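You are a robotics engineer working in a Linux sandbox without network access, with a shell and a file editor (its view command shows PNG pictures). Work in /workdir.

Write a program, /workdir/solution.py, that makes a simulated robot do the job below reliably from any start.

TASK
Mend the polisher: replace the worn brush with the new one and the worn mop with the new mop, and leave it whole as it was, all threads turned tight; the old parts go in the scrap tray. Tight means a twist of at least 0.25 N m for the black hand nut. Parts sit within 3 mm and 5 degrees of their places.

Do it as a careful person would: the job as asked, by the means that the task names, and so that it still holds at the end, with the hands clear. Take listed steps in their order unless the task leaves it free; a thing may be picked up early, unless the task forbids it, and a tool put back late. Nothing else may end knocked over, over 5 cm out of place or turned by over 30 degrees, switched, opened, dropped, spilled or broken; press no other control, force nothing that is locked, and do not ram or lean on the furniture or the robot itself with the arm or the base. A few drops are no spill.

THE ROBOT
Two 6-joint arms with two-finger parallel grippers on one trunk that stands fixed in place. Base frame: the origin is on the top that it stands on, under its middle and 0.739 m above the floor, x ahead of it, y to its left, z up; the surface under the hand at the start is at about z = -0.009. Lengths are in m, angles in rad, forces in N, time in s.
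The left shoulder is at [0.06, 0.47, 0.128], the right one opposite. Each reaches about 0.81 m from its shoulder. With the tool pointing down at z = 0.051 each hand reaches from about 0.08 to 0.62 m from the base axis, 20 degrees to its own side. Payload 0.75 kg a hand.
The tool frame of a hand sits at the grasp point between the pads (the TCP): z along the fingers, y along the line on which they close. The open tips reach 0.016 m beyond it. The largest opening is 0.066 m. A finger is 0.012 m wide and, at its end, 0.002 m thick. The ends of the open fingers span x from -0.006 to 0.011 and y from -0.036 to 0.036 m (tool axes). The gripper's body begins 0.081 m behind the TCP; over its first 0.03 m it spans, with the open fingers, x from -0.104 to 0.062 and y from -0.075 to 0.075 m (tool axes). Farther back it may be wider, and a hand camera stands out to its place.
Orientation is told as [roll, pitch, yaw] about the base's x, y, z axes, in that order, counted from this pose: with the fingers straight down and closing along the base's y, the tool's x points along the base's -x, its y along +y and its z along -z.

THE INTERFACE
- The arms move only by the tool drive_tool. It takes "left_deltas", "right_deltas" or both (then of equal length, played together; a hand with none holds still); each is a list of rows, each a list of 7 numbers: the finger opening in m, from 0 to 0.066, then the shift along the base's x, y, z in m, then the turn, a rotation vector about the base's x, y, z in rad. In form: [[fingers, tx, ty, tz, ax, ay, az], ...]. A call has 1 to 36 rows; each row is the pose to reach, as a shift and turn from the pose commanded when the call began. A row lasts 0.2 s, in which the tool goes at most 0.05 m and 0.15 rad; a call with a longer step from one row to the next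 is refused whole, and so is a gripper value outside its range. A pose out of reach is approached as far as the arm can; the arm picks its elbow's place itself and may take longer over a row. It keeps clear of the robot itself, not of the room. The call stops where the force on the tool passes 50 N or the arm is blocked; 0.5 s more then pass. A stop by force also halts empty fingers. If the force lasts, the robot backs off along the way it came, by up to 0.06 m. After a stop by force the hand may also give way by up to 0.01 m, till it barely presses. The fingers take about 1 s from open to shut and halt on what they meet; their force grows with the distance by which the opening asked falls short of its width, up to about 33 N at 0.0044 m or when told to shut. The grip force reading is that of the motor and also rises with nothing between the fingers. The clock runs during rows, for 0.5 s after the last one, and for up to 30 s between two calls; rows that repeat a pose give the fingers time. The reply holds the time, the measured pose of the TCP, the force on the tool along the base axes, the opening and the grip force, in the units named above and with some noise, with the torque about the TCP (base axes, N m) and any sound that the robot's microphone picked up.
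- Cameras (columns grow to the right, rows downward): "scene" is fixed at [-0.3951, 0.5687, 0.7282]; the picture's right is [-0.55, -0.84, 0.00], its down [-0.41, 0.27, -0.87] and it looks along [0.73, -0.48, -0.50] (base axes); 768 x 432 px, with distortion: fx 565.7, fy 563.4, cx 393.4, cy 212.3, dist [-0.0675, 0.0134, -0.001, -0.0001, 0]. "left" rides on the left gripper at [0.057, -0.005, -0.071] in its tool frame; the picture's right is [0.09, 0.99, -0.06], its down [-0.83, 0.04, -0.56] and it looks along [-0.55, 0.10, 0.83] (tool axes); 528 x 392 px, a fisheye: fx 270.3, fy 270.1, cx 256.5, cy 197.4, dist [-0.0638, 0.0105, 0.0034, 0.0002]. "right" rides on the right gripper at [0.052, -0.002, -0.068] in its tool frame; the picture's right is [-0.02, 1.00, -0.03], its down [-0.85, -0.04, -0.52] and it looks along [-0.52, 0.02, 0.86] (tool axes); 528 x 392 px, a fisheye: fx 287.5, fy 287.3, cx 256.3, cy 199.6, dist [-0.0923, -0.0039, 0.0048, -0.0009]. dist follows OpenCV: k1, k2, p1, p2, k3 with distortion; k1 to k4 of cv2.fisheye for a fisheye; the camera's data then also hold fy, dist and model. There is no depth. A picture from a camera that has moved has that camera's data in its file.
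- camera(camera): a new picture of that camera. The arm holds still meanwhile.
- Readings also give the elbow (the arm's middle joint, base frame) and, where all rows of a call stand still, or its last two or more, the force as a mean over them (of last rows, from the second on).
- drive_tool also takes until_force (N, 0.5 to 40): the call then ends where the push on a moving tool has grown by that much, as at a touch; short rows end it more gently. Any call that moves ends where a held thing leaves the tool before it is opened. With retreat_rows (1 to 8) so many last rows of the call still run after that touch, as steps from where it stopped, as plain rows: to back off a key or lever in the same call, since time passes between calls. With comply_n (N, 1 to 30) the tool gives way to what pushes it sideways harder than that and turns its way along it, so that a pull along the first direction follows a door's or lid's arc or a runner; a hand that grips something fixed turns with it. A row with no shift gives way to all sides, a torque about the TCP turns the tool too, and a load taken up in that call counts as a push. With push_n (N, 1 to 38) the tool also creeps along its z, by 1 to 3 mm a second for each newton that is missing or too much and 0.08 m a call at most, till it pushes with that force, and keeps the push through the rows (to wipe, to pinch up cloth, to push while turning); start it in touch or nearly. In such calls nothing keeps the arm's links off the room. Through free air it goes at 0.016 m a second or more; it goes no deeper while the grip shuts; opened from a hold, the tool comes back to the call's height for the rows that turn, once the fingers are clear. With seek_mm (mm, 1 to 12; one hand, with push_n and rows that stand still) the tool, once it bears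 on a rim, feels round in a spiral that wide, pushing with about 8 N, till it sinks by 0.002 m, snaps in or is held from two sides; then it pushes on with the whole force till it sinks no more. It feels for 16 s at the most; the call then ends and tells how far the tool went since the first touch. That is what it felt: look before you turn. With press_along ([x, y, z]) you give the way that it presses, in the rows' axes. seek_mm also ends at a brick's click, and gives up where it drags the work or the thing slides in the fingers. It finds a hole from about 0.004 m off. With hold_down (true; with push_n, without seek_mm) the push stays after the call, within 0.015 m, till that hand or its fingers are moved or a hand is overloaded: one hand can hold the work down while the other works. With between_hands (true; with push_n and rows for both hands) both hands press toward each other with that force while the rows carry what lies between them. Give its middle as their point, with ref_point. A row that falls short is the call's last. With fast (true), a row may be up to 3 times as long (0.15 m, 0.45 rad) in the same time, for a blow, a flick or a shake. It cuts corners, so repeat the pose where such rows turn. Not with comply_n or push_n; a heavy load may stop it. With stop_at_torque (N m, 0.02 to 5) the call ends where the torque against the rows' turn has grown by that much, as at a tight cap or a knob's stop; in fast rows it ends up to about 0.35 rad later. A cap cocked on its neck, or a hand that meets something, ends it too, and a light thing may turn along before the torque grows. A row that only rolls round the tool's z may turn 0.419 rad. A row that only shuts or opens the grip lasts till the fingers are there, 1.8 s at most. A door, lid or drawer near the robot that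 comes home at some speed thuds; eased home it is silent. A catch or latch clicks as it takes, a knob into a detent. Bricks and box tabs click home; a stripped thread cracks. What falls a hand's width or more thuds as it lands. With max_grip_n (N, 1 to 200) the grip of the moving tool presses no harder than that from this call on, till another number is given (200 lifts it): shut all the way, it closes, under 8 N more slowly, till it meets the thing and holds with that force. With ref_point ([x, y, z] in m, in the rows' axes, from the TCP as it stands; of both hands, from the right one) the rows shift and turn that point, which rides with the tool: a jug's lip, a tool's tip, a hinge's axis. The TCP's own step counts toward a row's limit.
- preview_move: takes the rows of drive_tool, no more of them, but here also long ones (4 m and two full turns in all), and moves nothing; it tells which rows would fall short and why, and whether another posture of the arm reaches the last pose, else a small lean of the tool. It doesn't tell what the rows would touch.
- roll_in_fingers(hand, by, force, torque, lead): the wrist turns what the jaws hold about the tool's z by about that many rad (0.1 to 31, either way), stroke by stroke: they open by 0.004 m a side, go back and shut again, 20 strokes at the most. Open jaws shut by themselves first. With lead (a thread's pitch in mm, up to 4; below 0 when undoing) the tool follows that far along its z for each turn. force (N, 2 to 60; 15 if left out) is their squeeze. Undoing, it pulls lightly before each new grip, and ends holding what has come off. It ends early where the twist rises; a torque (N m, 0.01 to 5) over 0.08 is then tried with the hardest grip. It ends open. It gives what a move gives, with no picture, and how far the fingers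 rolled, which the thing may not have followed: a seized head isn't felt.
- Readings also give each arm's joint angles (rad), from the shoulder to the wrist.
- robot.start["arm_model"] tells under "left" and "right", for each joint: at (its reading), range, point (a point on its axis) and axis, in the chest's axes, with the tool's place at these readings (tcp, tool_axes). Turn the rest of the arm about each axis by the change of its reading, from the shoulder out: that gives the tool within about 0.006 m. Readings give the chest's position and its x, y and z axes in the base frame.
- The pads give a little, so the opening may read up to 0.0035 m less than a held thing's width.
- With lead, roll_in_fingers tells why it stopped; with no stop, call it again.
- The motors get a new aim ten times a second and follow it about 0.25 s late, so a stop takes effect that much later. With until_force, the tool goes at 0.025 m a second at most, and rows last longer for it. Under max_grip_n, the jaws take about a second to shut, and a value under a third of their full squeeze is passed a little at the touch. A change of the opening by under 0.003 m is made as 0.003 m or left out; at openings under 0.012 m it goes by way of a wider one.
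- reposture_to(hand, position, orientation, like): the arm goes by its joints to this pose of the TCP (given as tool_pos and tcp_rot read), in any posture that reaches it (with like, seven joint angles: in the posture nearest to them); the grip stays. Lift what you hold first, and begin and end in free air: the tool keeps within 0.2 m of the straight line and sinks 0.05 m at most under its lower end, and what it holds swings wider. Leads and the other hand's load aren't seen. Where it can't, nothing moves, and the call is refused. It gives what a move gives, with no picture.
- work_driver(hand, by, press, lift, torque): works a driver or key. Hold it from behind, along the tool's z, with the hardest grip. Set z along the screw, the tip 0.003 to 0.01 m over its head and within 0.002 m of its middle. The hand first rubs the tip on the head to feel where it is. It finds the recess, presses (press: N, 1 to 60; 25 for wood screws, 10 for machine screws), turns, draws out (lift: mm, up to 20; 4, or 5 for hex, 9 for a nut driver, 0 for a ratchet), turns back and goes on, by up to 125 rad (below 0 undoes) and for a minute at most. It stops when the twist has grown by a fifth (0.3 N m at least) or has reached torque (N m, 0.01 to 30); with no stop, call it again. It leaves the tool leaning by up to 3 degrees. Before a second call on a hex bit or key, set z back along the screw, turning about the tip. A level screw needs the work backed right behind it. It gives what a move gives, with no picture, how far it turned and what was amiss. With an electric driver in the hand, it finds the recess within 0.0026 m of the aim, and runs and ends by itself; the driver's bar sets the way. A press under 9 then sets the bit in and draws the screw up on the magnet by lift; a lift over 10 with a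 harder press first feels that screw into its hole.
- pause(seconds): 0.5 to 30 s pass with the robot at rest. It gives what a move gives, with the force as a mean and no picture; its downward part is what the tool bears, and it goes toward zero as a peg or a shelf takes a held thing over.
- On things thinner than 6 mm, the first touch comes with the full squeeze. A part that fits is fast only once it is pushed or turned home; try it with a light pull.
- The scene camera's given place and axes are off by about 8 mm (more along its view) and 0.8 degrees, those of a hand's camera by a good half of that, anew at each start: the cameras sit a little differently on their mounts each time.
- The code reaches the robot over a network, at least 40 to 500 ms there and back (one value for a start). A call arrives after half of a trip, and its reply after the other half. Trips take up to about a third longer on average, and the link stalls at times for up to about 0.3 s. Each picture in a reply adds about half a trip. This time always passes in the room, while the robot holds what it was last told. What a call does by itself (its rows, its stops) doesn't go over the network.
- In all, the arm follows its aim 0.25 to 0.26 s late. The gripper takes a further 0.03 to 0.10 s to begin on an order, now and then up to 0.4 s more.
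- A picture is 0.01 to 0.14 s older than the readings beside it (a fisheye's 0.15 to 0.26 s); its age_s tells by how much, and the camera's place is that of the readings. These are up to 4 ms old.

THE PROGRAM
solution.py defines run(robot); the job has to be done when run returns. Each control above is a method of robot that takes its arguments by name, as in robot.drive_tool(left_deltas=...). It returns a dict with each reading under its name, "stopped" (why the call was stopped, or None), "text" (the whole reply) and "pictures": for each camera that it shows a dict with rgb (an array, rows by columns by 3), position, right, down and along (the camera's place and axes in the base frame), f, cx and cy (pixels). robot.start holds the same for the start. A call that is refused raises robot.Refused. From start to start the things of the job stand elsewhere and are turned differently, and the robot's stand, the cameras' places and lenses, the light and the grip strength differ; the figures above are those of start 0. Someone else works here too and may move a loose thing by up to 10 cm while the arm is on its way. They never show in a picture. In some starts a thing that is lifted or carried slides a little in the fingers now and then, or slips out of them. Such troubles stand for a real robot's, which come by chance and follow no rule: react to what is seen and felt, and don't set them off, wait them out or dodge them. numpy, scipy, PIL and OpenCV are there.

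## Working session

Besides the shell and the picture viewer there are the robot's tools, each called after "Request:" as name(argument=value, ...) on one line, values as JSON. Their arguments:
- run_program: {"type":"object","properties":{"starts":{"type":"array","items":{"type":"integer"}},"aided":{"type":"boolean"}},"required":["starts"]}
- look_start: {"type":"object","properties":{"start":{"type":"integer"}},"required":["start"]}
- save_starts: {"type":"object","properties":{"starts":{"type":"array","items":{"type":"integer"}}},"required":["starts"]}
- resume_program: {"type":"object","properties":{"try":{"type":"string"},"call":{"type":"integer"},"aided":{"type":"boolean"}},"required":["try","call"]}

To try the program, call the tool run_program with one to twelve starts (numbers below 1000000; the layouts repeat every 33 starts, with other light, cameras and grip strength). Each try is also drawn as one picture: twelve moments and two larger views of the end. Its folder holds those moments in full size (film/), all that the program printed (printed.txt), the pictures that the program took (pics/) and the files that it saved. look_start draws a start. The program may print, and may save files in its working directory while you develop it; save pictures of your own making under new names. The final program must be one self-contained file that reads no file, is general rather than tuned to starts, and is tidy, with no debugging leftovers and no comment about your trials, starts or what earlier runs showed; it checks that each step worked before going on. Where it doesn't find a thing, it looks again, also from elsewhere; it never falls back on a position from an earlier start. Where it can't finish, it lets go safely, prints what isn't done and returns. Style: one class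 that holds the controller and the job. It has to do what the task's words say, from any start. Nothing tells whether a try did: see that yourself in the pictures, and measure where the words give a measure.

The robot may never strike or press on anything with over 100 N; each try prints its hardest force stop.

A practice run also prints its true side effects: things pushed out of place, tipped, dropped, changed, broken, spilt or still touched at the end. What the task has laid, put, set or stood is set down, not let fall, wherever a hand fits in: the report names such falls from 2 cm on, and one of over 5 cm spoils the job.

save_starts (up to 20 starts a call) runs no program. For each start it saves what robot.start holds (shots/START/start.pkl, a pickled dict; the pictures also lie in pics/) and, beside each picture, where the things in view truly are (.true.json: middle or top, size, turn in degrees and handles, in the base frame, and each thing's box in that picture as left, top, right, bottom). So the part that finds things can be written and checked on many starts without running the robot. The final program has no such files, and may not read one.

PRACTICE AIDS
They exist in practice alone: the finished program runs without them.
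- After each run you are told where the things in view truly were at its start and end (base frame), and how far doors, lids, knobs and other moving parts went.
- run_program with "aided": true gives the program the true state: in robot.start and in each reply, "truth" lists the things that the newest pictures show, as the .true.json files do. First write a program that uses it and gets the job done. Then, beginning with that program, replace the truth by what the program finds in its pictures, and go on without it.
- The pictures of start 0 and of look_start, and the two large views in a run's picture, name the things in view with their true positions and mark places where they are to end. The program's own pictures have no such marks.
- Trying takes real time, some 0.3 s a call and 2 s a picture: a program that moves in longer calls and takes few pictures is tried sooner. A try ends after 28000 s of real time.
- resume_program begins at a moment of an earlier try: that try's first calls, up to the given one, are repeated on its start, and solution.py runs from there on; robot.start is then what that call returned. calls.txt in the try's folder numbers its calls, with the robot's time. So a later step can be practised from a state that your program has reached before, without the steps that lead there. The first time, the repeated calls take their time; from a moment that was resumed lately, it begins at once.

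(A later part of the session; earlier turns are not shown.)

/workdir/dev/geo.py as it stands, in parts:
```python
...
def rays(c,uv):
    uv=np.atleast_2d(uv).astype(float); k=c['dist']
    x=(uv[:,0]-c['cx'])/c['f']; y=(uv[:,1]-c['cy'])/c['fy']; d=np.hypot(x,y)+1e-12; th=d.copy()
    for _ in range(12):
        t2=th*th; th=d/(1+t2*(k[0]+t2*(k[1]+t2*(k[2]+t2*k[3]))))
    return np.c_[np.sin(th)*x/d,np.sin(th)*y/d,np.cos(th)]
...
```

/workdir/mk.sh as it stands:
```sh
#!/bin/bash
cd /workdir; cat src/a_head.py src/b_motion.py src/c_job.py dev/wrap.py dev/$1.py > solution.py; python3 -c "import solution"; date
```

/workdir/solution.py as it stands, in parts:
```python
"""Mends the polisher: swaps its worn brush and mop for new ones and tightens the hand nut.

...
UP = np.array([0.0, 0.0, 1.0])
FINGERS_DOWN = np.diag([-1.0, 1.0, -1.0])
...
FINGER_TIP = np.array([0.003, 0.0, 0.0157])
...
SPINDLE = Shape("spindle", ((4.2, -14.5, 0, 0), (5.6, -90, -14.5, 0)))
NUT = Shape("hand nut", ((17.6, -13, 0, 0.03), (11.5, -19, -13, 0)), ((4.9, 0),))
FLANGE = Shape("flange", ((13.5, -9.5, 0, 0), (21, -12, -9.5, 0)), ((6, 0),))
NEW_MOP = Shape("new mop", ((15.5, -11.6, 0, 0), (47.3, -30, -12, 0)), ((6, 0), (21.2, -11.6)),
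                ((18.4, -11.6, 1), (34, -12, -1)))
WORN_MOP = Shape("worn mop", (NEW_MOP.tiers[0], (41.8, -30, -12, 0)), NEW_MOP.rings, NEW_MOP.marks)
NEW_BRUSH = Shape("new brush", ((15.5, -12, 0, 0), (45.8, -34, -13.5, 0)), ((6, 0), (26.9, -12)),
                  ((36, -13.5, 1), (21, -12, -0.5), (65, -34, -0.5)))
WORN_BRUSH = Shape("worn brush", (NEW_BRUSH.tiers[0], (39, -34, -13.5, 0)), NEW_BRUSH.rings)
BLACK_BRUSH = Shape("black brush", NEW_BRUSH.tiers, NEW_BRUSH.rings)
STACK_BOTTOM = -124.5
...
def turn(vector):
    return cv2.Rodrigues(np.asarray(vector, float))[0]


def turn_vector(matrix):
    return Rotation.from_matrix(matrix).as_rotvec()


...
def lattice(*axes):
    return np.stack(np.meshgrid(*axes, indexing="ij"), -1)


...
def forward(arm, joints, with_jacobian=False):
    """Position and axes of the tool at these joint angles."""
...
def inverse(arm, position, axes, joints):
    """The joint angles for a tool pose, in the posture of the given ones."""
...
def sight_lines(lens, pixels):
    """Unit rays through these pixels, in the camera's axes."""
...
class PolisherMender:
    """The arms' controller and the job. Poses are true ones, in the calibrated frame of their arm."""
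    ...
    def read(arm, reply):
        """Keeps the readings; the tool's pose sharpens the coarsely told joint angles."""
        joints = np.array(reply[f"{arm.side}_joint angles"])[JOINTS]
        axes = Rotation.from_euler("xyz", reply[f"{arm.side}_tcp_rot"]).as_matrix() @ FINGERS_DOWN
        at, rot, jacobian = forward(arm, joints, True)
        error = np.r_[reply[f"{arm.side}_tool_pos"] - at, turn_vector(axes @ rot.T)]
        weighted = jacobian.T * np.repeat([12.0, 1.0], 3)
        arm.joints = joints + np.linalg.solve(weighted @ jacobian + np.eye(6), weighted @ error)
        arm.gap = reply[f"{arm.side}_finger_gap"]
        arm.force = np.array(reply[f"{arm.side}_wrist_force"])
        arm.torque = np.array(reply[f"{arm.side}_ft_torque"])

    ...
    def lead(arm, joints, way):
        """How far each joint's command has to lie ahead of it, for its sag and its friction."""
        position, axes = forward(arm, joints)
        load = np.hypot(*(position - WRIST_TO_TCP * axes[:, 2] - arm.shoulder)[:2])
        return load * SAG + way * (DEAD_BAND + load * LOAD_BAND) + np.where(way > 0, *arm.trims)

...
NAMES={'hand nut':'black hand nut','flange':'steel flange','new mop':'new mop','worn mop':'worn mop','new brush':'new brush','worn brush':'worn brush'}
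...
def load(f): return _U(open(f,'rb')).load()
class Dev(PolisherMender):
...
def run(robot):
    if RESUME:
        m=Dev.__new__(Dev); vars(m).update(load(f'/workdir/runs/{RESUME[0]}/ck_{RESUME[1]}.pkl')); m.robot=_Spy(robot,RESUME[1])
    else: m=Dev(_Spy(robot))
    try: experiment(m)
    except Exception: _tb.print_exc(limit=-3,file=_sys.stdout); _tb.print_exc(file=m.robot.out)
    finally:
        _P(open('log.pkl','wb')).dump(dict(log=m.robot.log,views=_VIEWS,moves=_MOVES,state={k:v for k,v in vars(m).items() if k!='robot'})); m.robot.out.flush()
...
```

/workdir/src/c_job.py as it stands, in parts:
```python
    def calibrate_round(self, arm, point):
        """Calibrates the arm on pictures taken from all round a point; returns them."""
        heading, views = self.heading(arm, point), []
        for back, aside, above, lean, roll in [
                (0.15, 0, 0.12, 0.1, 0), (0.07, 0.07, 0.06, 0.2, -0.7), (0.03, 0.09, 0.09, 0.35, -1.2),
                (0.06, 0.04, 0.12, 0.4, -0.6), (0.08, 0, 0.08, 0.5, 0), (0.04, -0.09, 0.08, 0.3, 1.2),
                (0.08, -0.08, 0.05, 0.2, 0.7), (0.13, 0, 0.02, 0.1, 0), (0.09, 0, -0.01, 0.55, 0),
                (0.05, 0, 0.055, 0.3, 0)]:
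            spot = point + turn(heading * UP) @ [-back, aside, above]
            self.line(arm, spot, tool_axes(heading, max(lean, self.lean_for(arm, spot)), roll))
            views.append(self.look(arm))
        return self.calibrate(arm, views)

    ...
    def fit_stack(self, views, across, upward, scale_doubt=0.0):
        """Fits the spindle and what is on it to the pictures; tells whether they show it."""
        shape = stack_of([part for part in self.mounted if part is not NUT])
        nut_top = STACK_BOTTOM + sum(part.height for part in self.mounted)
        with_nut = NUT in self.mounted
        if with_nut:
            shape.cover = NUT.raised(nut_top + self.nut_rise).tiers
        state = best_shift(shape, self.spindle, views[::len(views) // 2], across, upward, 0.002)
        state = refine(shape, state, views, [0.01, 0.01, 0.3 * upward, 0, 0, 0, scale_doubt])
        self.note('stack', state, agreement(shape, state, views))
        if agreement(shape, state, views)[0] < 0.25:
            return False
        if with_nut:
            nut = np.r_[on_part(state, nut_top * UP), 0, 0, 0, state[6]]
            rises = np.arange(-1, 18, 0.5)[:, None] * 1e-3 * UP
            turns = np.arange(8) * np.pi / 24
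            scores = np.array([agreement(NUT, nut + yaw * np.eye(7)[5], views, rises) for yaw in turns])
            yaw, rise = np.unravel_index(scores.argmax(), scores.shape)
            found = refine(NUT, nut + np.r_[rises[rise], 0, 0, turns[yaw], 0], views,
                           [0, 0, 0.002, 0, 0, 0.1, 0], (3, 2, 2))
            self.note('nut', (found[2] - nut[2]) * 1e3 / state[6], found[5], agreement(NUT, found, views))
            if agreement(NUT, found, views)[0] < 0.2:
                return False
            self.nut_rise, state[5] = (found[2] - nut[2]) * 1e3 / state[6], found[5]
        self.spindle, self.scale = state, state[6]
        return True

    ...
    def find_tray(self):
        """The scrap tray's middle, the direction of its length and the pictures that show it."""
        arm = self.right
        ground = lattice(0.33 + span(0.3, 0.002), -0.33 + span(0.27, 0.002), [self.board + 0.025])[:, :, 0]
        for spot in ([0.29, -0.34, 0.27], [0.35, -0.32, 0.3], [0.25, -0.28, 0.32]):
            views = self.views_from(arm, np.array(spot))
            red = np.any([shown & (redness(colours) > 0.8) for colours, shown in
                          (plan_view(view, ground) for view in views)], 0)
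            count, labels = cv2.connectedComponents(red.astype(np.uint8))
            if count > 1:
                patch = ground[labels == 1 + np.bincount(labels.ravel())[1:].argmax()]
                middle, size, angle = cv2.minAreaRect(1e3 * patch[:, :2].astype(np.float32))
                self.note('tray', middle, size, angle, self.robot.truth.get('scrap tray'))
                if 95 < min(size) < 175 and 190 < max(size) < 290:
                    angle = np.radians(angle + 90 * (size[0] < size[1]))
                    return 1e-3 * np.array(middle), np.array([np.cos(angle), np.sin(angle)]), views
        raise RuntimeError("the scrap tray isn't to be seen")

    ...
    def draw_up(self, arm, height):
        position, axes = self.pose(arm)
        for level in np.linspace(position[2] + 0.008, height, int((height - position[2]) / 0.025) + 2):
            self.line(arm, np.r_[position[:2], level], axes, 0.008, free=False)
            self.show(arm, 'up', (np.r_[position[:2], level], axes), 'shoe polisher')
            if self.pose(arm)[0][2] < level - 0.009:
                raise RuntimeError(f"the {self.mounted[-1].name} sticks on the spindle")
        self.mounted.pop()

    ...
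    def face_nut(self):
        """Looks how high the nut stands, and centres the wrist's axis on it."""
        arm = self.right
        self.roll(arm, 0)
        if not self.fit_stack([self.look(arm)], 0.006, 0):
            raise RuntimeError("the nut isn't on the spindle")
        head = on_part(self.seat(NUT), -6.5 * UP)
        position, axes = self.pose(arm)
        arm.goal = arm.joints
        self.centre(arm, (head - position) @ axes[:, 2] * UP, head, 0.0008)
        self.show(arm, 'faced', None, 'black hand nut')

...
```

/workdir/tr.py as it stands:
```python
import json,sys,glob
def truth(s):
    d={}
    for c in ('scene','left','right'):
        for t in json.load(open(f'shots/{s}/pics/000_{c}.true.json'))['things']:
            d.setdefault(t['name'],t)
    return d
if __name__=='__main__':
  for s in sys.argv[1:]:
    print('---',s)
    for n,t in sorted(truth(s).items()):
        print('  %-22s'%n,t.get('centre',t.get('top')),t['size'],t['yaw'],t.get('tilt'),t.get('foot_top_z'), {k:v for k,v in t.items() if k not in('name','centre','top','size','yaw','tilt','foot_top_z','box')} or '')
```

```bash
cd /workdir && sed -i 's|views\[::len(views) // 2\]|views[::1 + len(views) // 4]|' src/c_job.py && cat > dev/mock.py <<'EOF'
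# crude offline stand-in: ideal arm, upright cylinders, to test the job's logic and reach
import sys,pickle,os,time; sys.path.insert(0,'/workdir')
import solution as S
from solution import *
from tr import truth
COL={'hand nut':[(25,25,25)]*2,'flange':[(120,120,125)]*2,'new mop':[(150,40,30),(225,220,205)],'worn mop':[(140,40,30),(130,115,85)],'new brush':[(200,150,60),(150,70,25)],'worn brush':[(200,150,60),(60,45,30)],'black brush':[(200,150,60),(20,20,20)],'spindle':[(150,150,155)]*4}
class Mock:
    class Refused(Exception): pass
    def __init__(s,n,events=()):
        os.chdir('/workdir'); s.start=pickle.load(open(f'shots/{n}/start.pkl','rb')); T=s.T=truth(n); s.m=PolisherMender(s); s.t=0; s.events=dict(events); s.n=0
        p=T['shoe polisher']; s.board=p['foot_top_z'][0]; s.tip=np.r_[p['centre'][:2],p['foot_top_z'][1]]; s.s=(s.tip[2]-s.board)/.2065; s.k=s.s*1e-3
        s.P={SPINDLE:s.tip.copy()}; z=-124.5
        for q in (BLACK_BRUSH,WORN_BRUSH,WORN_MOP,FLANGE,NUT): z+=q.height; s.P[q]=s.tip+z*s.k*UP
        for q,d in ((NEW_BRUSH,(.3,.15)),(NEW_MOP,(.25,.35))):
            t=T.get(q.name); s.P[q]=np.r_[t['centre'][:2] if t else d,s.board+q.height*s.k]
        s.tray=T.get('scrap tray',dict(centre=[.35,-.32],yaw=90)); s.held={'left':None,'right':None}; s.thread=True; s.seat=s.P[NUT][2]; s.tq=0; s.minel=0; s.carry=0
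        for a in (s.m.left,s.m.right): a.cmd=a.joints.copy(); a.gap=.066
    def reply(s,stop=None):
        r={'stopped':stop,'t':round(s.t,1),'text':''}
        for a in (s.m.left,s.m.right):
            p,R=forward(a,a.joints); d=a.side
            r.update({d+'_tool_pos':p,d+'_tcp_rot':Rotation.from_matrix(R@FINGERS_DOWN).as_euler('xyz'),d+'_joint angles':np.insert(a.joints,2,0),d+'_finger_gap':a.gap,d+'_wrist_force':[0,0,0],d+'_ft_torque':[0,0,s.tq]})
        r['truth']=[dict(name=NAMES.get(q.name,'shoe polisher'),centre=p.round(3),foot_top_z=0,yaw=0,tilt=0) for q,p in s.P.items()]
        return r
    def floor(s,q):
        p=s.P[q]
        if np.hypot(*(p-s.tip)[:2])<.04:
            if np.hypot(*(p-s.tip)[:2])>.003 and p[2]-q.height*s.k>s.tip[2]-.012: return s.tip[2]
            return max(x[2] for o,x in s.P.items() if o not in (q,SPINDLE) and np.hypot(*(x-s.tip)[:2])<.01 and x[2]<p[2])+(.0075 if q is NUT else 0)
        return s.board-.009 if p[0]<.16 else s.board+.004*(p[1]<-.2)
    def reposture_to(s,hand,position,orientation,like):
        a=getattr(s.m,hand); a.cmd=a.joints=inverse(a,np.array(position),Rotation.from_euler('xyz',orientation).as_matrix()@FINGERS_DOWN,a.joints); s.t+=2; return s.reply()
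    def pause(s,seconds): s.t+=seconds; return s.reply()
    def drive_tool(s,stop_at_torque=None,max_grip_n=None,**k):
        side='left' if 'left_deltas' in k else 'right'; a=getattr(s.m,side); rows=np.array(k[side+'_deltas']); p0,R0=forward(a,a.cmd); prev=(p0,R0); assert len(rows)<=36; s.t+=.7
        for row in rows:
            s.t+=.2; p,R=p0+row[1:4],turn(row[4:])@R0; dv=turn_vector(R@prev[1].T); pure=np.linalg.norm(np.cross(dv,R[:,2]))<.002 and np.linalg.norm(p-prev[0])<1e-4
            if np.linalg.norm(p-prev[0])>.05 or np.linalg.norm(dv)>(.419 if pure else .15) or not 0<=row[0]<=.066: raise s.Refused('step')
            prev=p,R; a.cmd=inverse(a,p,R,a.cmd); old=a.joints
            a.joints=np.clip(a.joints,a.cmd-s.m.lead(a,a.cmd,np.ones(6)),a.cmd-s.m.lead(a,a.cmd,-np.ones(6))); p,R=forward(a,a.joints); h=s.held[side]
            if side=='right': s.minel=min(s.minel,(a.shoulder+turn((a.joints-a.model_joints)[0]*a.axes[0])@turn((a.joints-a.model_joints)[1]*a.axes[1])@(a.points[2]-a.points[1]))[1])
            if h and row[0]>.02:
                if not(h[0] is NUT and s.thread):
                    f=s.floor(h[0])+h[0].height*s.k
                    if s.P[h[0]][2]-f>.004: print('FALL',h[0].name,s.P[h[0]][2]-f)
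                    s.P[h[0]][2]=f
                    if np.hypot(*(s.P[h[0]]-s.tip)[:2])<.006 and f-h[0].height*s.k<s.tip[2]-.001: s.P[h[0]][:2]=s.tip[:2]
                h=s.held[side]=None; s.tq=0
            if not h:
                a.gap=row[0]
                if row[0]<.02:
                    tip=p+R@FINGER_TIP; c=[q for q,x in s.P.items() if q is not SPINDLE and np.hypot(*(x-tip)[:2])<.01 and .003<x[2]-tip[2]<.028]
                    if c: q=max(c,key=lambda q:s.P[q][2]); s.held[side]=(q,R.T@(s.P[q]-p)); a.gap=2*q.tiers[0][0]*s.k-.002
                    s.t+=.9
            else:
                q=h[0]; x=p+R@h[1]; d=(a.joints-old)[5]/2/np.pi*.0015
                if q is NUT and not s.thread and d>2e-5 and np.linalg.norm(x-np.r_[s.tip[:2],s.seat+.0075])<.003: s.thread=True; s.P[q]=np.r_[s.tip[:2],s.seat+.0075]
                if q is NUT and s.thread:
                    z=s.P[q][2]-d; s.tq=max(0,s.tq+(s.seat-z)*1e4) if z<s.seat else 0; s.P[q][2]=max(z,s.seat); s.thread=z<s.seat+.0075; fix=s.P[q][2]-x[2]
                    if stop_at_torque and s.tq>stop_at_torque: s.tq=min(s.tq,stop_at_torque+.05); a.cmd=a.joints; return s.reply('torque')
                else:
                    s.P[q]=x; fix=max(0,s.floor(q)+q.height*s.k-x[2]); s.P[q]=x+fix*UP
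                    if x[2]>.07 and np.hypot(*(x-s.tip)[:2])>.16 and s.events.pop('drop '+side+' '+q.name,0):
                        s.P[q][2]=s.floor(q)+q.height*s.k; s.held[side]=None; a.gap=0; a.cmd=a.joints; return s.reply('the held thing left the tool')
                if abs(fix)>1e-4: a.joints=inverse(a,p+fix*UP,R,a.joints)
            for q in s.P:
                if np.linalg.norm(s.P[q]-p)<.15 and ('move '+q.name) in s.events: s.P[q]=s.P[q]+np.r_[s.events.pop('move '+q.name),0]
        return s.reply()
    def camera(s,camera):
        a=getattr(s.m,camera); p,R=forward(a,a.joints); e=(p+R@a.camera.eye).astype('f'); s.n+=1
        if not hasattr(a,'rays'): a.rays=sight_lines(a.camera.lens,lattice(np.arange(392.),np.arange(528.))[...,::-1]).reshape(-1,3).astype('f')
        D=a.rays@(R@a.camera.axes).T.astype('f'); D[:,2]=np.minimum(D[:,2],-1e-3); dep=(s.board-.005-e[2])/D[:,2]; G=e+D*dep[:,None]
        im=np.where(((G[:,0]>.17)&(G[:,0]<.48)&(np.abs(G[:,1])<.36))[:,None],[95.,105,100],[190.,170,120])
        G=(e+D*((s.board+.025-e[2])/D[:,2])[:,None]-np.r_[s.tray['centre'][:2],0])@turn(np.radians(s.tray['yaw'])*UP); im[(np.abs(G[:,0])<.065)&(np.abs(G[:,1])<.12)]=[150,38,30]
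        C=[(s.tip,.08,s.board,s.board+.07,(50,85,65),())]+[(x,t[0]*s.k,x[2]+t[1]*s.k,x[2]+t[2]*s.k,COL[q.name][i],[(r*s.k,COL[q.name][0] if r>8 else (5,5,5)) for r,z in q.rings if abs(z-t[2])<2]) for q,x in s.P.items() for i,t in enumerate(q.tiers)]
        for x,r,z0,z1,col,rings in C:
            c=np.r_[x[:2],(z0+z1)/2]-e; I=np.nonzero((D@c)**2>c@c-r*r-(z1-z0)**2/4)[0]; d=D[I]; o=(e-x)[:2]
            A=(d[:,:2]**2).sum(1); B=d[:,:2]@o; disc=B*B-A*(o@o-r*r); sq=np.sqrt(np.maximum(disc,0)); t0=(-B-sq)/A; t1=(-B+sq)/A; ta=(z1-e[2])/d[:,2]; tb=(z0-e[2])/d[:,2]
            t=np.maximum(t0,ta); ok=(disc>0)&(t<np.minimum(t1,tb))&(t<dep[I]+.02*(z0<s.board))&(t>0); cc=np.where((ta>t0)[:,None],1,.55)*np.array(col)
            for rr,c2 in rings: cc[(ta>t0)&(np.linalg.norm(o+d[:,:2]*t[:,None],axis=1)<rr)]=c2
            im[I[ok]]=cc[ok]; dep[I[ok]]=t[ok]-.02*(z0<s.board)*0
        return {'pictures':{camera:{'rgb':im.reshape(392,528,3).astype(np.uint8)}}}
if __name__=='__main__':
    Dev.calibrate=lambda s,arm,views: views
    ev=eval(os.environ.get('EV','{}'))
    for n in map(int,sys.argv[1:]):
        t0=time.time(); r=Mock(n,ev); os.makedirs('/tmp/mock',exist_ok=True); os.chdir('/tmp/mock'); S.run(r)
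        print(n,'t',round(r.t),'pics',r.n,'elbow %.3f'%r.minel,'on:',[q.name for q,x in r.P.items() if np.hypot(*(x-r.tip)[:2])<.003][2:],'rise %.1f'%((r.P[NUT][2]-r.seat)*1e3),'cpu',round(time.time()-t0),flush=True)
EOF
./mk.sh x6; python3 dev/mock.py 17; grep -v '^  ' /tmp/mock/notes.txt | tail -20 | cut -c1-180
```

```text
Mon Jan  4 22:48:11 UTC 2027
Traceback (most recent call last):
  File "/workdir/solution.py", line 848, in set_down
    self.travel(arm, position + 0.025 * UP, axes)
    ~~~~~~~~~~~^^^^^^^^^^^^^^^^^^^^^^^^^^^^^^^^^^
  File "/workdir/solution.py", line 518, in travel
    self.route(arm, poses)
    ~~~~~~~~~~^^^^^^^^^^^^
  File "/workdir/solution.py", line 472, in route
    raise RuntimeError("the elbow would come too near the wall")
RuntimeError: the elbow would come too near the wall
17 t 163 pics 33 elbow -0.509 on: ['worn brush', 'worn mop', 'flange'] rise 34.5 cpu 5
89 123.3 nut 4.3656679941920995 0.9270870814410106 [0.9006]
90 124.4 faced p [0.3387 0.0175 0.2214] F [0 0 0] T [0 0 0] gap 0.048 [0.339 0.018 0.226] 0 0 0
93 132.6 stroke 2.90 -2.90 p [0.3387 0.0175 0.2228] F [0 0 0] T [0 0 0] gap 0.03396707021791767 [0.339 0.018 0.227] 0 0 0
96 136.0 stack [ 0.339   0.018   0.2169 -0.      0.      0.9271  1.0221] [0.8751]
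96 136.0 nut 5.730369464562626 0.3612312411712977 [0.8959]
96 136.0 faced p [0.3387 0.0175 0.2214] F [0 0 0] T [0 0 0] gap 0.048 [0.339 0.018 0.227] 0 0 0
99 144.2 stroke 2.90 -2.90 p [0.3387 0.0175 0.2228] F [0 0 0] T [0 0 0] gap 0.03396707021791767 [0.339 0.018 0.229] 0 0 0
102 147.6 stack [ 0.339   0.018   0.2169 -0.      0.      0.3612  1.0221] [0.8172]
102 147.6 nut 7.070443709413822 -0.040098325799131015 [0.9063]
102 147.6 faced p [0.3387 0.0175 0.2214] F [0 0 0] T [0 0 0] gap 0.048 [0.339 0.018 0.229] 0 0 0
105 153.0 stroke 1.15 -0.90 p [0.3387 0.0175 0.2301] F [0 0 0] T [0 0 0] gap 0.03396707021791767 [0.335 0.016 0.236] 0 0 0
108 155.4 stack [ 0.339   0.018   0.2169 -0.      0.     -0.0401  1.0221] [0.8247]
108 155.4 nut 12.301098923985533 0.830915099683414 [0.393]
109 156.5 faced p [0.3399 0.0195 0.2221] F [0 0 0] T [0 0 0] gap 0.048 [0.335 0.016 0.236] 0 0 0
111 160.7 pull -4.673548619660295e-06 p [0.3399 0.0195 0.2291] F [0 0 0] T [0 0 0] gap 0.03396707021791767 [0.335 0.016 0.241] 0 0 0
112 162.0 up p [0.3399 0.0195 0.2371] e [0. 0. 0.] [ 0. -0. -0.] F [0 0 0] T [0 0 0] gap 0.03396707021791767 [0.339 0.018 0.125] 0 0 0
113 163.1 up p [0.3399 0.0195 0.2441] e [-0. -0.  0.] [ 0. -0.  0.] F [0 0 0] T [0 0 0] gap 0.03396707021791767 [0.339 0.018 0.125] 0 0 0
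113 163.1 CHECKPOINT taken 22:48:16
Traceback (most recent call last):
RuntimeError: the elbow would come too near the wall[ WARN:0@3.942] global loadsave.cpp:1063 imwrite_ Unsupported depth image for selected encoder is fallbacked to CV_8U.
```

```bash
cd /workdir && ls && cat mk.sh && wc -l src/* dev/*
```

```text
dev
m1.png
mk.sh
pics
runs
shots
solution.py
src
start0
tr.py
#!/bin/bash
cd /workdir; cat src/a_head.py src/b_motion.py src/c_job.py dev/wrap.py dev/$1.py > solution.py; python3 -c "import solution"; date
  354 src/a_head.py
  245 src/b_motion.py
  384 src/c_job.py
    8 dev/an1.py
   15 dev/an2.py
    9 dev/an3.py
   16 dev/an4.py
   16 dev/an5.py
   48 dev/ba.py
   50 dev/base.py
   22 dev/e1.py
   28 dev/e2.py
   15 dev/e3.py
   27 dev/fing.py
   57 dev/geo.py
   88 dev/mock.py
   13 dev/mont.py
   92 dev/vis0.py
   46 dev/wrap.py
   29 dev/x1.py
   19 dev/x2.py
   15 dev/x3.py
   22 dev/x4.py
   34 dev/x5.py
   14 dev/x6.py
 1666 total
```

```bash
cd /workdir && cat src/a_head.py
```

```text
"""Mends the polisher: swaps its worn brush and mop for new ones and tightens the hand nut.

Each arm first calibrates its joints and its camera from a few pictures. Parts are then found
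by fitting their outlines to the pictures. The right hand does all the work at the spindle; the
left hand brings the new parts to a free place on the table that both can reach.
"""
from dataclasses import dataclass
from types import SimpleNamespace

import cv2
import numpy as np
from scipy.spatial.transform import Rotation

UP = np.array([0.0, 0.0, 1.0])
FINGERS_DOWN = np.diag([-1.0, 1.0, -1.0])
JOINTS = [0, 1, 3, 4, 5, 6]
DEAD_BAND = np.array([1.8, 3.0, 4.0, 2.0, 2.0, 1.0]) * 1e-3
LOAD_BAND = np.array([0.0, 16.0, 10.0, 0.0, 0.0, 0.0]) * 1e-3
SAG = np.array([0.0, -30.0, -28.0, 0.0, 0.0, 0.0]) * 1e-3
LEAST_STEP = np.array([0.5, 2.0, 2.0, 1.5, 1.0, 1.0]) * 1e-3
WIDE_OPEN = 0.066
FINGER_TIP = np.array([0.003, 0.0, 0.0157])
TIP_HALF_WIDTH = 0.005
WRIST_TO_TCP = 0.2
EASY_REACH = 0.59
CARRY_HEIGHT = 0.1
BOARD_THICKNESS = 0.009
SPINDLE_HEIGHT = 206.5
THREAD_LENGTH = 7.5
THREAD_PITCH = 1.5
FULL_STROKE = 5.8


@dataclass(eq=False)
class Shape:
    """A round part in mm at scale 1, with z = 0 at its top.

    A tier is a cylinder (radius, bottom, top, depth of its six lobes), and a ring is a further
    visible circle (radius, z). A mark (radius, z, weight) is a circle that is redder or, with a
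    weight below 0, less red than the rest. Tiers that belong to the cover only hide the part.
    """
    name: str
    tiers: tuple
    rings: tuple = ()
    marks: tuple = ()
    cover: tuple = ()

    @property
    def height(self):
        return -self.tiers[-1][1]

    def raised(self, by):
        return Shape(self.name, tuple((r, low + by, high + by, lobes) for r, low, high, lobes in self.tiers),
                     tuple((r, z + by) for r, z in self.rings))


SPINDLE = Shape("spindle", ((4.2, -14.5, 0, 0), (5.6, -90, -14.5, 0)))
NUT = Shape("hand nut", ((17.6, -13, 0, 0.03), (11.5, -19, -13, 0)), ((4.9, 0),))
FLANGE = Shape("flange", ((13.5, -9.5, 0, 0), (21, -12, -9.5, 0)), ((6, 0),))
NEW_MOP = Shape("new mop", ((15.5, -11.6, 0, 0), (47.3, -30, -12, 0)), ((6, 0), (21.2, -11.6)),
                ((18.4, -11.6, 1), (34, -12, -1)))
WORN_MOP = Shape("worn mop", (NEW_MOP.tiers[0], (41.8, -30, -12, 0)), NEW_MOP.rings, NEW_MOP.marks)
NEW_BRUSH = Shape("new brush", ((15.5, -12, 0, 0), (45.8, -34, -13.5, 0)), ((6, 0), (26.9, -12)),
                  ((36, -13.5, 1), (21, -12, -0.5), (65, -34, -0.5)))
WORN_BRUSH = Shape("worn brush", (NEW_BRUSH.tiers[0], (39, -34, -13.5, 0)), NEW_BRUSH.rings)
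BLACK_BRUSH = Shape("black brush", NEW_BRUSH.tiers, NEW_BRUSH.rings)
STACK_BOTTOM = -124.5


def stack_of(parts):
    """The spindle with these parts on it, as one shape with z = 0 at the spindle's tip."""
    seats = STACK_BOTTOM + np.cumsum([part.height for part in parts])
    layers = [SPINDLE] + [part.raised(seat) for part, seat in zip(parts, seats)][-2:]
    return Shape("polisher", sum((layer.tiers for layer in layers), ()), sum((layer.rings for layer in layers), ()))


def unit(v):
    return v / np.maximum(np.linalg.norm(v, axis=-1, keepdims=True), 1e-12)


def turn(vector):
    return cv2.Rodrigues(np.asarray(vector, float))[0]


def turn_vector(matrix):
    return Rotation.from_matrix(matrix).as_rotvec()


def turn_onto(a, b):
    """The smallest rotation that takes direction a to direction b."""
    axis = np.cross(a, b)
    return turn(unit(axis) * np.arctan2(np.linalg.norm(axis), np.dot(a, b)))


def orthonormal(columns):
    u, _, v = np.linalg.svd(np.array(columns, float).T)
    return u @ v


def tool_axes(heading, lean=0.0, roll=0.0):
    """Fingers down, rolled about their length, then leaning with their tips toward the heading."""
    return turn(heading * UP) @ turn([0, -lean, 0]) @ turn(roll * UP) @ FINGERS_DOWN


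def lattice(*axes):
    return np.stack(np.meshgrid(*axes, indexing="ij"), -1)


def span(half, step):
    count = int(round(half / step))
    return np.arange(-count, count + 1) * step


def forward(arm, joints, with_jacobian=False):
    """Position and axes of the tool at these joint angles."""
    rot, shift, axes, points = np.eye(3), arm.chest, [], []
    for axis, point, angle in zip(arm.axes, arm.points, joints - arm.model_joints):
        axes.append(rot @ axis)
        points.append(rot @ point + shift)
        step = turn(axis * angle)
        shift = shift + rot @ (point - step @ point)
        rot = rot @ step
    pose = rot @ arm.model_tcp + shift, rot @ arm.model_axes
    if with_jacobian:
        return *pose, np.hstack([np.cross(axes, pose[0] - np.array(points)), axes]).T
    return pose


def inverse(arm, position, axes, joints):
    """The joint angles for a tool pose, in the posture of the given ones."""
    for _ in range(60):
        at, rot, jacobian = forward(arm, joints, True)
        error = np.r_[position - at, turn_vector(axes @ rot.T)]
        if np.linalg.norm(error) < 1e-6:
            if np.all((joints > arm.limits[:, 0]) & (joints < arm.limits[:, 1])):
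                return joints
            break
        step = np.linalg.solve(jacobian.T @ jacobian + 1e-6 * np.eye(6), jacobian.T @ error)
        joints = joints + step * min(1.0, 0.3 / np.abs(step).max())
        joints[2] = max(joints[2], 0.3)
    raise RuntimeError(f"the {arm.side} hand can't reach {np.round(position, 3)}")


def elbow_clear(arm, joints):
    """Whether the elbow keeps off the wall that stands close beside the robot's right shoulder."""
    swing = (joints - arm.model_joints)[:2, None] * arm.axes[:2]
    elbow = arm.shoulder + turn(swing[0]) @ turn(swing[1]) @ (arm.points[2] - arm.points[1])
    return elbow[1] > -abs(arm.shoulder[1]) - 0.045


def fisheye_gain(lens, angle):
    k, square = lens["dist"], angle * angle
    return 1 + square * (k[0] + square * (k[1] + square * (k[2] + square * k[3])))


def project(view, points):
    lens, local = view.lens, (points - view.eye) @ view.axes
    radius = np.hypot(local[..., 0], local[..., 1]) + 1e-12
    angle = np.minimum(np.arctan2(radius, local[..., 2]), 1.5)
    spread = (angle * fisheye_gain(lens, angle) / radius)[..., None]
    return local[..., :2] * spread * [lens["f"], lens["fy"]] + [lens["cx"], lens["cy"]]


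def sight_lines(lens, pixels):
    """Unit rays through these pixels, in the camera's axes."""
    flat = (pixels - [lens["cx"], lens["cy"]]) / [lens["f"], lens["fy"]]
    angle = radius = np.linalg.norm(flat, axis=-1, keepdims=True)
    for _ in range(12):
        angle = radius / fisheye_gain(lens, angle)
    return np.concatenate([unit(flat) * np.sin(angle), np.cos(angle)], -1)


def sample(image, pixels, mode=cv2.INTER_LINEAR):
    return cv2.remap(image, pixels.astype(np.float32), None, mode)


def tone(rgb):
    """A lightly smoothed picture in which the grain is about as strong in light and shade."""
    return cv2.GaussianBlur(16 * np.sqrt(rgb.astype(np.float32) + 4), (0, 0), 0.9)


def redness(colours):
    return np.log((colours[..., 0] + 6) / (colours[..., 1] + 6))


def edge_field(image):
    """Per pixel, the doubled angle of the edge's normal as a vector up to 1 long."""
    soft = cv2.GaussianBlur(image, (0, 0), 0.8)
    gx, gy = cv2.Sobel(soft, -1, 1, 0) / 8, cv2.Sobel(soft, -1, 0, 1) / 8
    xx, yy, xy = (gx * gx).sum(2), (gy * gy).sum(2), (gx * gy).sum(2)
    return np.dstack([xx - yy, 2 * xy]) / (xx + yy + 16)[..., None]


def edge_normals(view, points, tangents):
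    pixels = project(view, points)
    return pixels, unit(project(view, points + 1e-4 * tangents) - pixels)[..., ::-1] * [1, -1]


def nearest_edges(view, pixels, normals, reach):
    """How far along each normal the picture's edge lies, and how much to trust it."""
    steps = np.arange(-reach - 1, reach + 1.01, 0.25)
    line = pixels[:, None] + normals[:, None] * steps[:, None]
    profile = sample(view.tone, line, cv2.INTER_CUBIC)
    slope = np.linalg.norm(profile[:, 4:] - profile[:, :-4], axis=2)
    peaks = slope[:, 1:-1] * (slope[:, 1:-1] > slope[:, :-2]) * (slope[:, 1:-1] >= slope[:, 2:])
    steps = steps[3:-3]
    best = (np.sqrt(peaks) / (1 + (steps / reach) ** 2)).argmax(1)
    strength = peaks[np.arange(len(best)), best] ** 2
    return steps[best], strength / (strength + 25) * sample(view.clear, line, cv2.INTER_NEAREST).min(1)


def circle(radius, z, lobes=0.0):
    angles = np.linspace(0, 2 * np.pi, 48, endpoint=False)
    radii = radius * (1 + lobes * np.cos(6 * angles))
    points = np.c_[radii * np.cos(angles), radii * np.sin(angles), np.full(48, z)]
    return points, unit(np.roll(points, -1, 0) - np.roll(points, 1, 0))


def part_axes(state):
    """A part's state is its top's middle (3), its tilt (2), its turn and its scale."""
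    return turn([state[3], state[4], 0]) @ turn(state[5] * UP)


def part_state(top, axes, scale):
    tilt = turn_onto(UP, axes[:, 2])
    return np.r_[top, turn_vector(tilt)[:2], turn_vector(tilt.T @ axes)[2], scale]


def on_part(state, points):
    return state[:3] + 1e-3 * state[6] * np.asarray(points) @ part_axes(state).T


def outline(shape, state, view):
    """Points on the shape's edges that it doesn't hide from the camera, and their tangents."""
    eye = (view.eye - state[:3]) @ part_axes(state) / (1e-3 * state[6])
    curves = [circle(*ring) for ring in shape.rings]
    for radius, bottom, top, lobes in shape.tiers:
        curves += [circle(radius, bottom, lobes), circle(radius, top, lobes)]
        rim = curves[-1][0][:, :2]
        side = unit(rim - eye[:2]) @ [eye[1], -eye[0]]
        heights = np.linspace(bottom, top, max(6, int((top - bottom) / 2)))[1:-1, None]
        if np.hypot(*eye[:2]) > 1.5 * radius:
            curves += [(np.r_[rim[k], 0] + heights * UP, UP + 0 * heights)
                       for k in (side.argmin(), side.argmax())]
    points, tangents = (np.concatenate(column) for column in zip(*curves))
    ray = eye - points
    rise = np.where(np.abs(ray[:, 2]) < 1e-6, 1e-6, ray[:, 2])
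    closest = -(points[:, :2] * ray[:, :2]).sum(1) / (ray[:, :2] ** 2).sum(1)
    seen = np.ones(len(points), bool)
    for radius, bottom, top, lobes in shape.tiers + shape.cover:
        ends = (np.array([[bottom], [top]]) - 0.2 - points[:, 2]) / rise
        first, last = np.maximum(ends.min(0), 0), ends.max(0)
        passing = points + ray * np.clip(closest, first, last)[:, None]
        seen &= (last <= first) | (np.hypot(passing[:, 0], passing[:, 1]) > radius * (0.99 - lobes))
    return points[seen], tangents[seen] @ part_axes(state).T


def agreement(shape, state, views, shifts=np.zeros((1, 3))):
    """How well the pictures' edges follow the outline (0 to 1), for each shift of the part."""
    total, shown, count = 0.0, 0.0, 0
    for view in views:
        points, tangents = (column[::2] for column in outline(shape, state, view))
        points = on_part(state, points)
        x, y = edge_normals(view, points, tangents)[1].T
        pixels = project(view, points + shifts[:, None])
        field = sample(view.field, pixels)
        total = total + field[..., 0] @ (x * x - y * y) + field[..., 1] @ (2 * x * y)
        shown = shown + sample(view.clear, pixels, cv2.INTER_NEAREST).sum(1)
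        count += len(points)
    return total / np.maximum(shown, 0.6 * count)


def colouring(shape, state, views, shifts=np.zeros((1, 3))):
    """How plainly the pictures show the shape's coloured marks, for each shift of the part."""
    total = np.zeros(len(shifts))
    for radius, z, weight in shape.marks:
        points = on_part(state, circle(radius, z)[0][::3]) + shifts[:, None]
        colours, shown = map(np.array, zip(*(plan_view(view, points) for view in views)))
        total += weight * (redness(colours) * shown).sum((0, 2)) / np.maximum(shown.sum((0, 2)), 8)
    return total


def best_shift(shape, state, views, across, upward, step):
    shifts = lattice(span(across, step), span(across, step), span(upward, step)).reshape(-1, 3)
    scores = [agreement(shape, state, views, some) + 0.3 * colouring(shape, state, views, some)
              for some in np.array_split(shifts, len(shifts) // 4000 + 1)]
    return state + np.r_[shifts[np.concatenate(scores).argmax()], np.zeros(4)]


def refine(shape, state, views, doubt, reaches=(5, 4, 3, 3, 2, 2, 2)):
    """Draws the outline onto the pictures' edges; doubt is how far each number may be off."""
    first, doubt = state, np.asarray(doubt) + 1e-7
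    for reach in reaches:
        matrix, vector = np.eye(7), (first - state) / doubt
        for view in views:
            points, tangents = outline(shape, state, view)
            pixels, normals = edge_normals(view, on_part(state, points), tangents)
            error, trust = nearest_edges(view, pixels, normals, reach)
            slopes = np.array([((project(view, on_part(state + nudge, points)) - pixels) * normals).sum(1)
                               for nudge in np.diag(1e-3 * doubt)]) * 1e3
            weighted = slopes * trust / (1 + (error / (0.35 * reach)) ** 2)
            matrix, vector = matrix + weighted @ slopes.T, vector + weighted @ error
        state = state + doubt * np.linalg.solve(matrix, vector)
    return state


def finger_edges(gap):
    """Points and tangents on the outline of the finger ends, in tool axes."""
    corner = np.array([-1.9, 0, 15.7])
    lines = [(corner, [7.9, 0, 15.7], 8), (corner, [-6.9, 0, -14.3], 12),
             ([7.9, 2.1, 15.7], [13.1, 12.4, -9.3], 12)]
    points = np.concatenate([np.linspace(a, b, n + 4)[2:-2] for a, b, n in lines]) * 1e-3 + [0, gap / 2, 0]
    tangents = np.concatenate([np.tile(unit(np.subtract(b, a)), (n, 1)) for a, b, n in lines])
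    return np.r_[points, points * [1, -1, 1]], np.r_[tangents, tangents * [1, -1, 1]]


def unhidden(camera, gap, size):
    """Marks the pixels inside the lens's circle that the fingers don't cover."""
    clear = np.zeros(size, np.uint8)
    cv2.circle(clear, (int(camera.lens["cx"]), int(camera.lens["cy"])), 262, 1, -1)
    clear[:3] = clear[-3:] = clear[:, :3] = clear[:, -3:] = 0
    finger = np.array([[-3, 0, 16.5], [9, 0, 16.5], [9, 3.5, 16.5], [19, 24, -30], [24, 45, -40],
                       [-9, 0, -20], [-14, 0, -60], [-14, 45, -60]]) * 1e-3 + [0, gap / 2 - 0.0005, 0]
    for side in (1, -1):
        corners = project(camera, finger * [1, side, 1]).round().astype(np.int32)
        cv2.fillConvexPoly(clear, cv2.convexHull(corners), 0)
    return clear


def matched_rays(views):
    """For each spot that two pictures share: both pictures' numbers, both rays and a weight."""
    finder = cv2.SIFT_create(1200, contrastThreshold=0.015, enable_precise_upscale=True)
    spots, matches = [], []
    for view in views:
        keys, looks = finder.detectAndCompute(cv2.cvtColor(view.rgb, cv2.COLOR_RGB2GRAY), view.clear)
        spots.append((keys, np.sqrt(looks / looks.sum(1, keepdims=True))) if len(keys) > 1 else None)
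    for a, b in zip(*np.tril_indices(len(views), -1)):
        if spots[a] and spots[b]:
            for best, second in cv2.BFMatcher().knnMatch(spots[a][1], spots[b][1], k=2):
                here, there = spots[a][0][best.queryIdx], spots[b][0][best.trainIdx]
                if best.distance < 0.8 * second.distance and np.hypot(*np.subtract(here.pt, there.pt)) > 5:
                    matches.append((a, b, here.pt, there.pt, 1 / np.hypot(1, here.size / 6)))
    if len(matches) < 100:
        raise RuntimeError("the pictures show too little to calibrate the arm")
    a, b, here, there, weight = map(np.array, zip(*matches))
    return a, b, sight_lines(views[0].lens, here), sight_lines(views[0].lens, there), weight


def plan_view(view, points):
    """The colours that the picture shows at these points, and which of them it does show."""
    pixels = project(view, points)
    return sample(view.tone, pixels) ** 2 / 256, sample(view.clear, pixels, cv2.INTER_NEAREST) > 0
```

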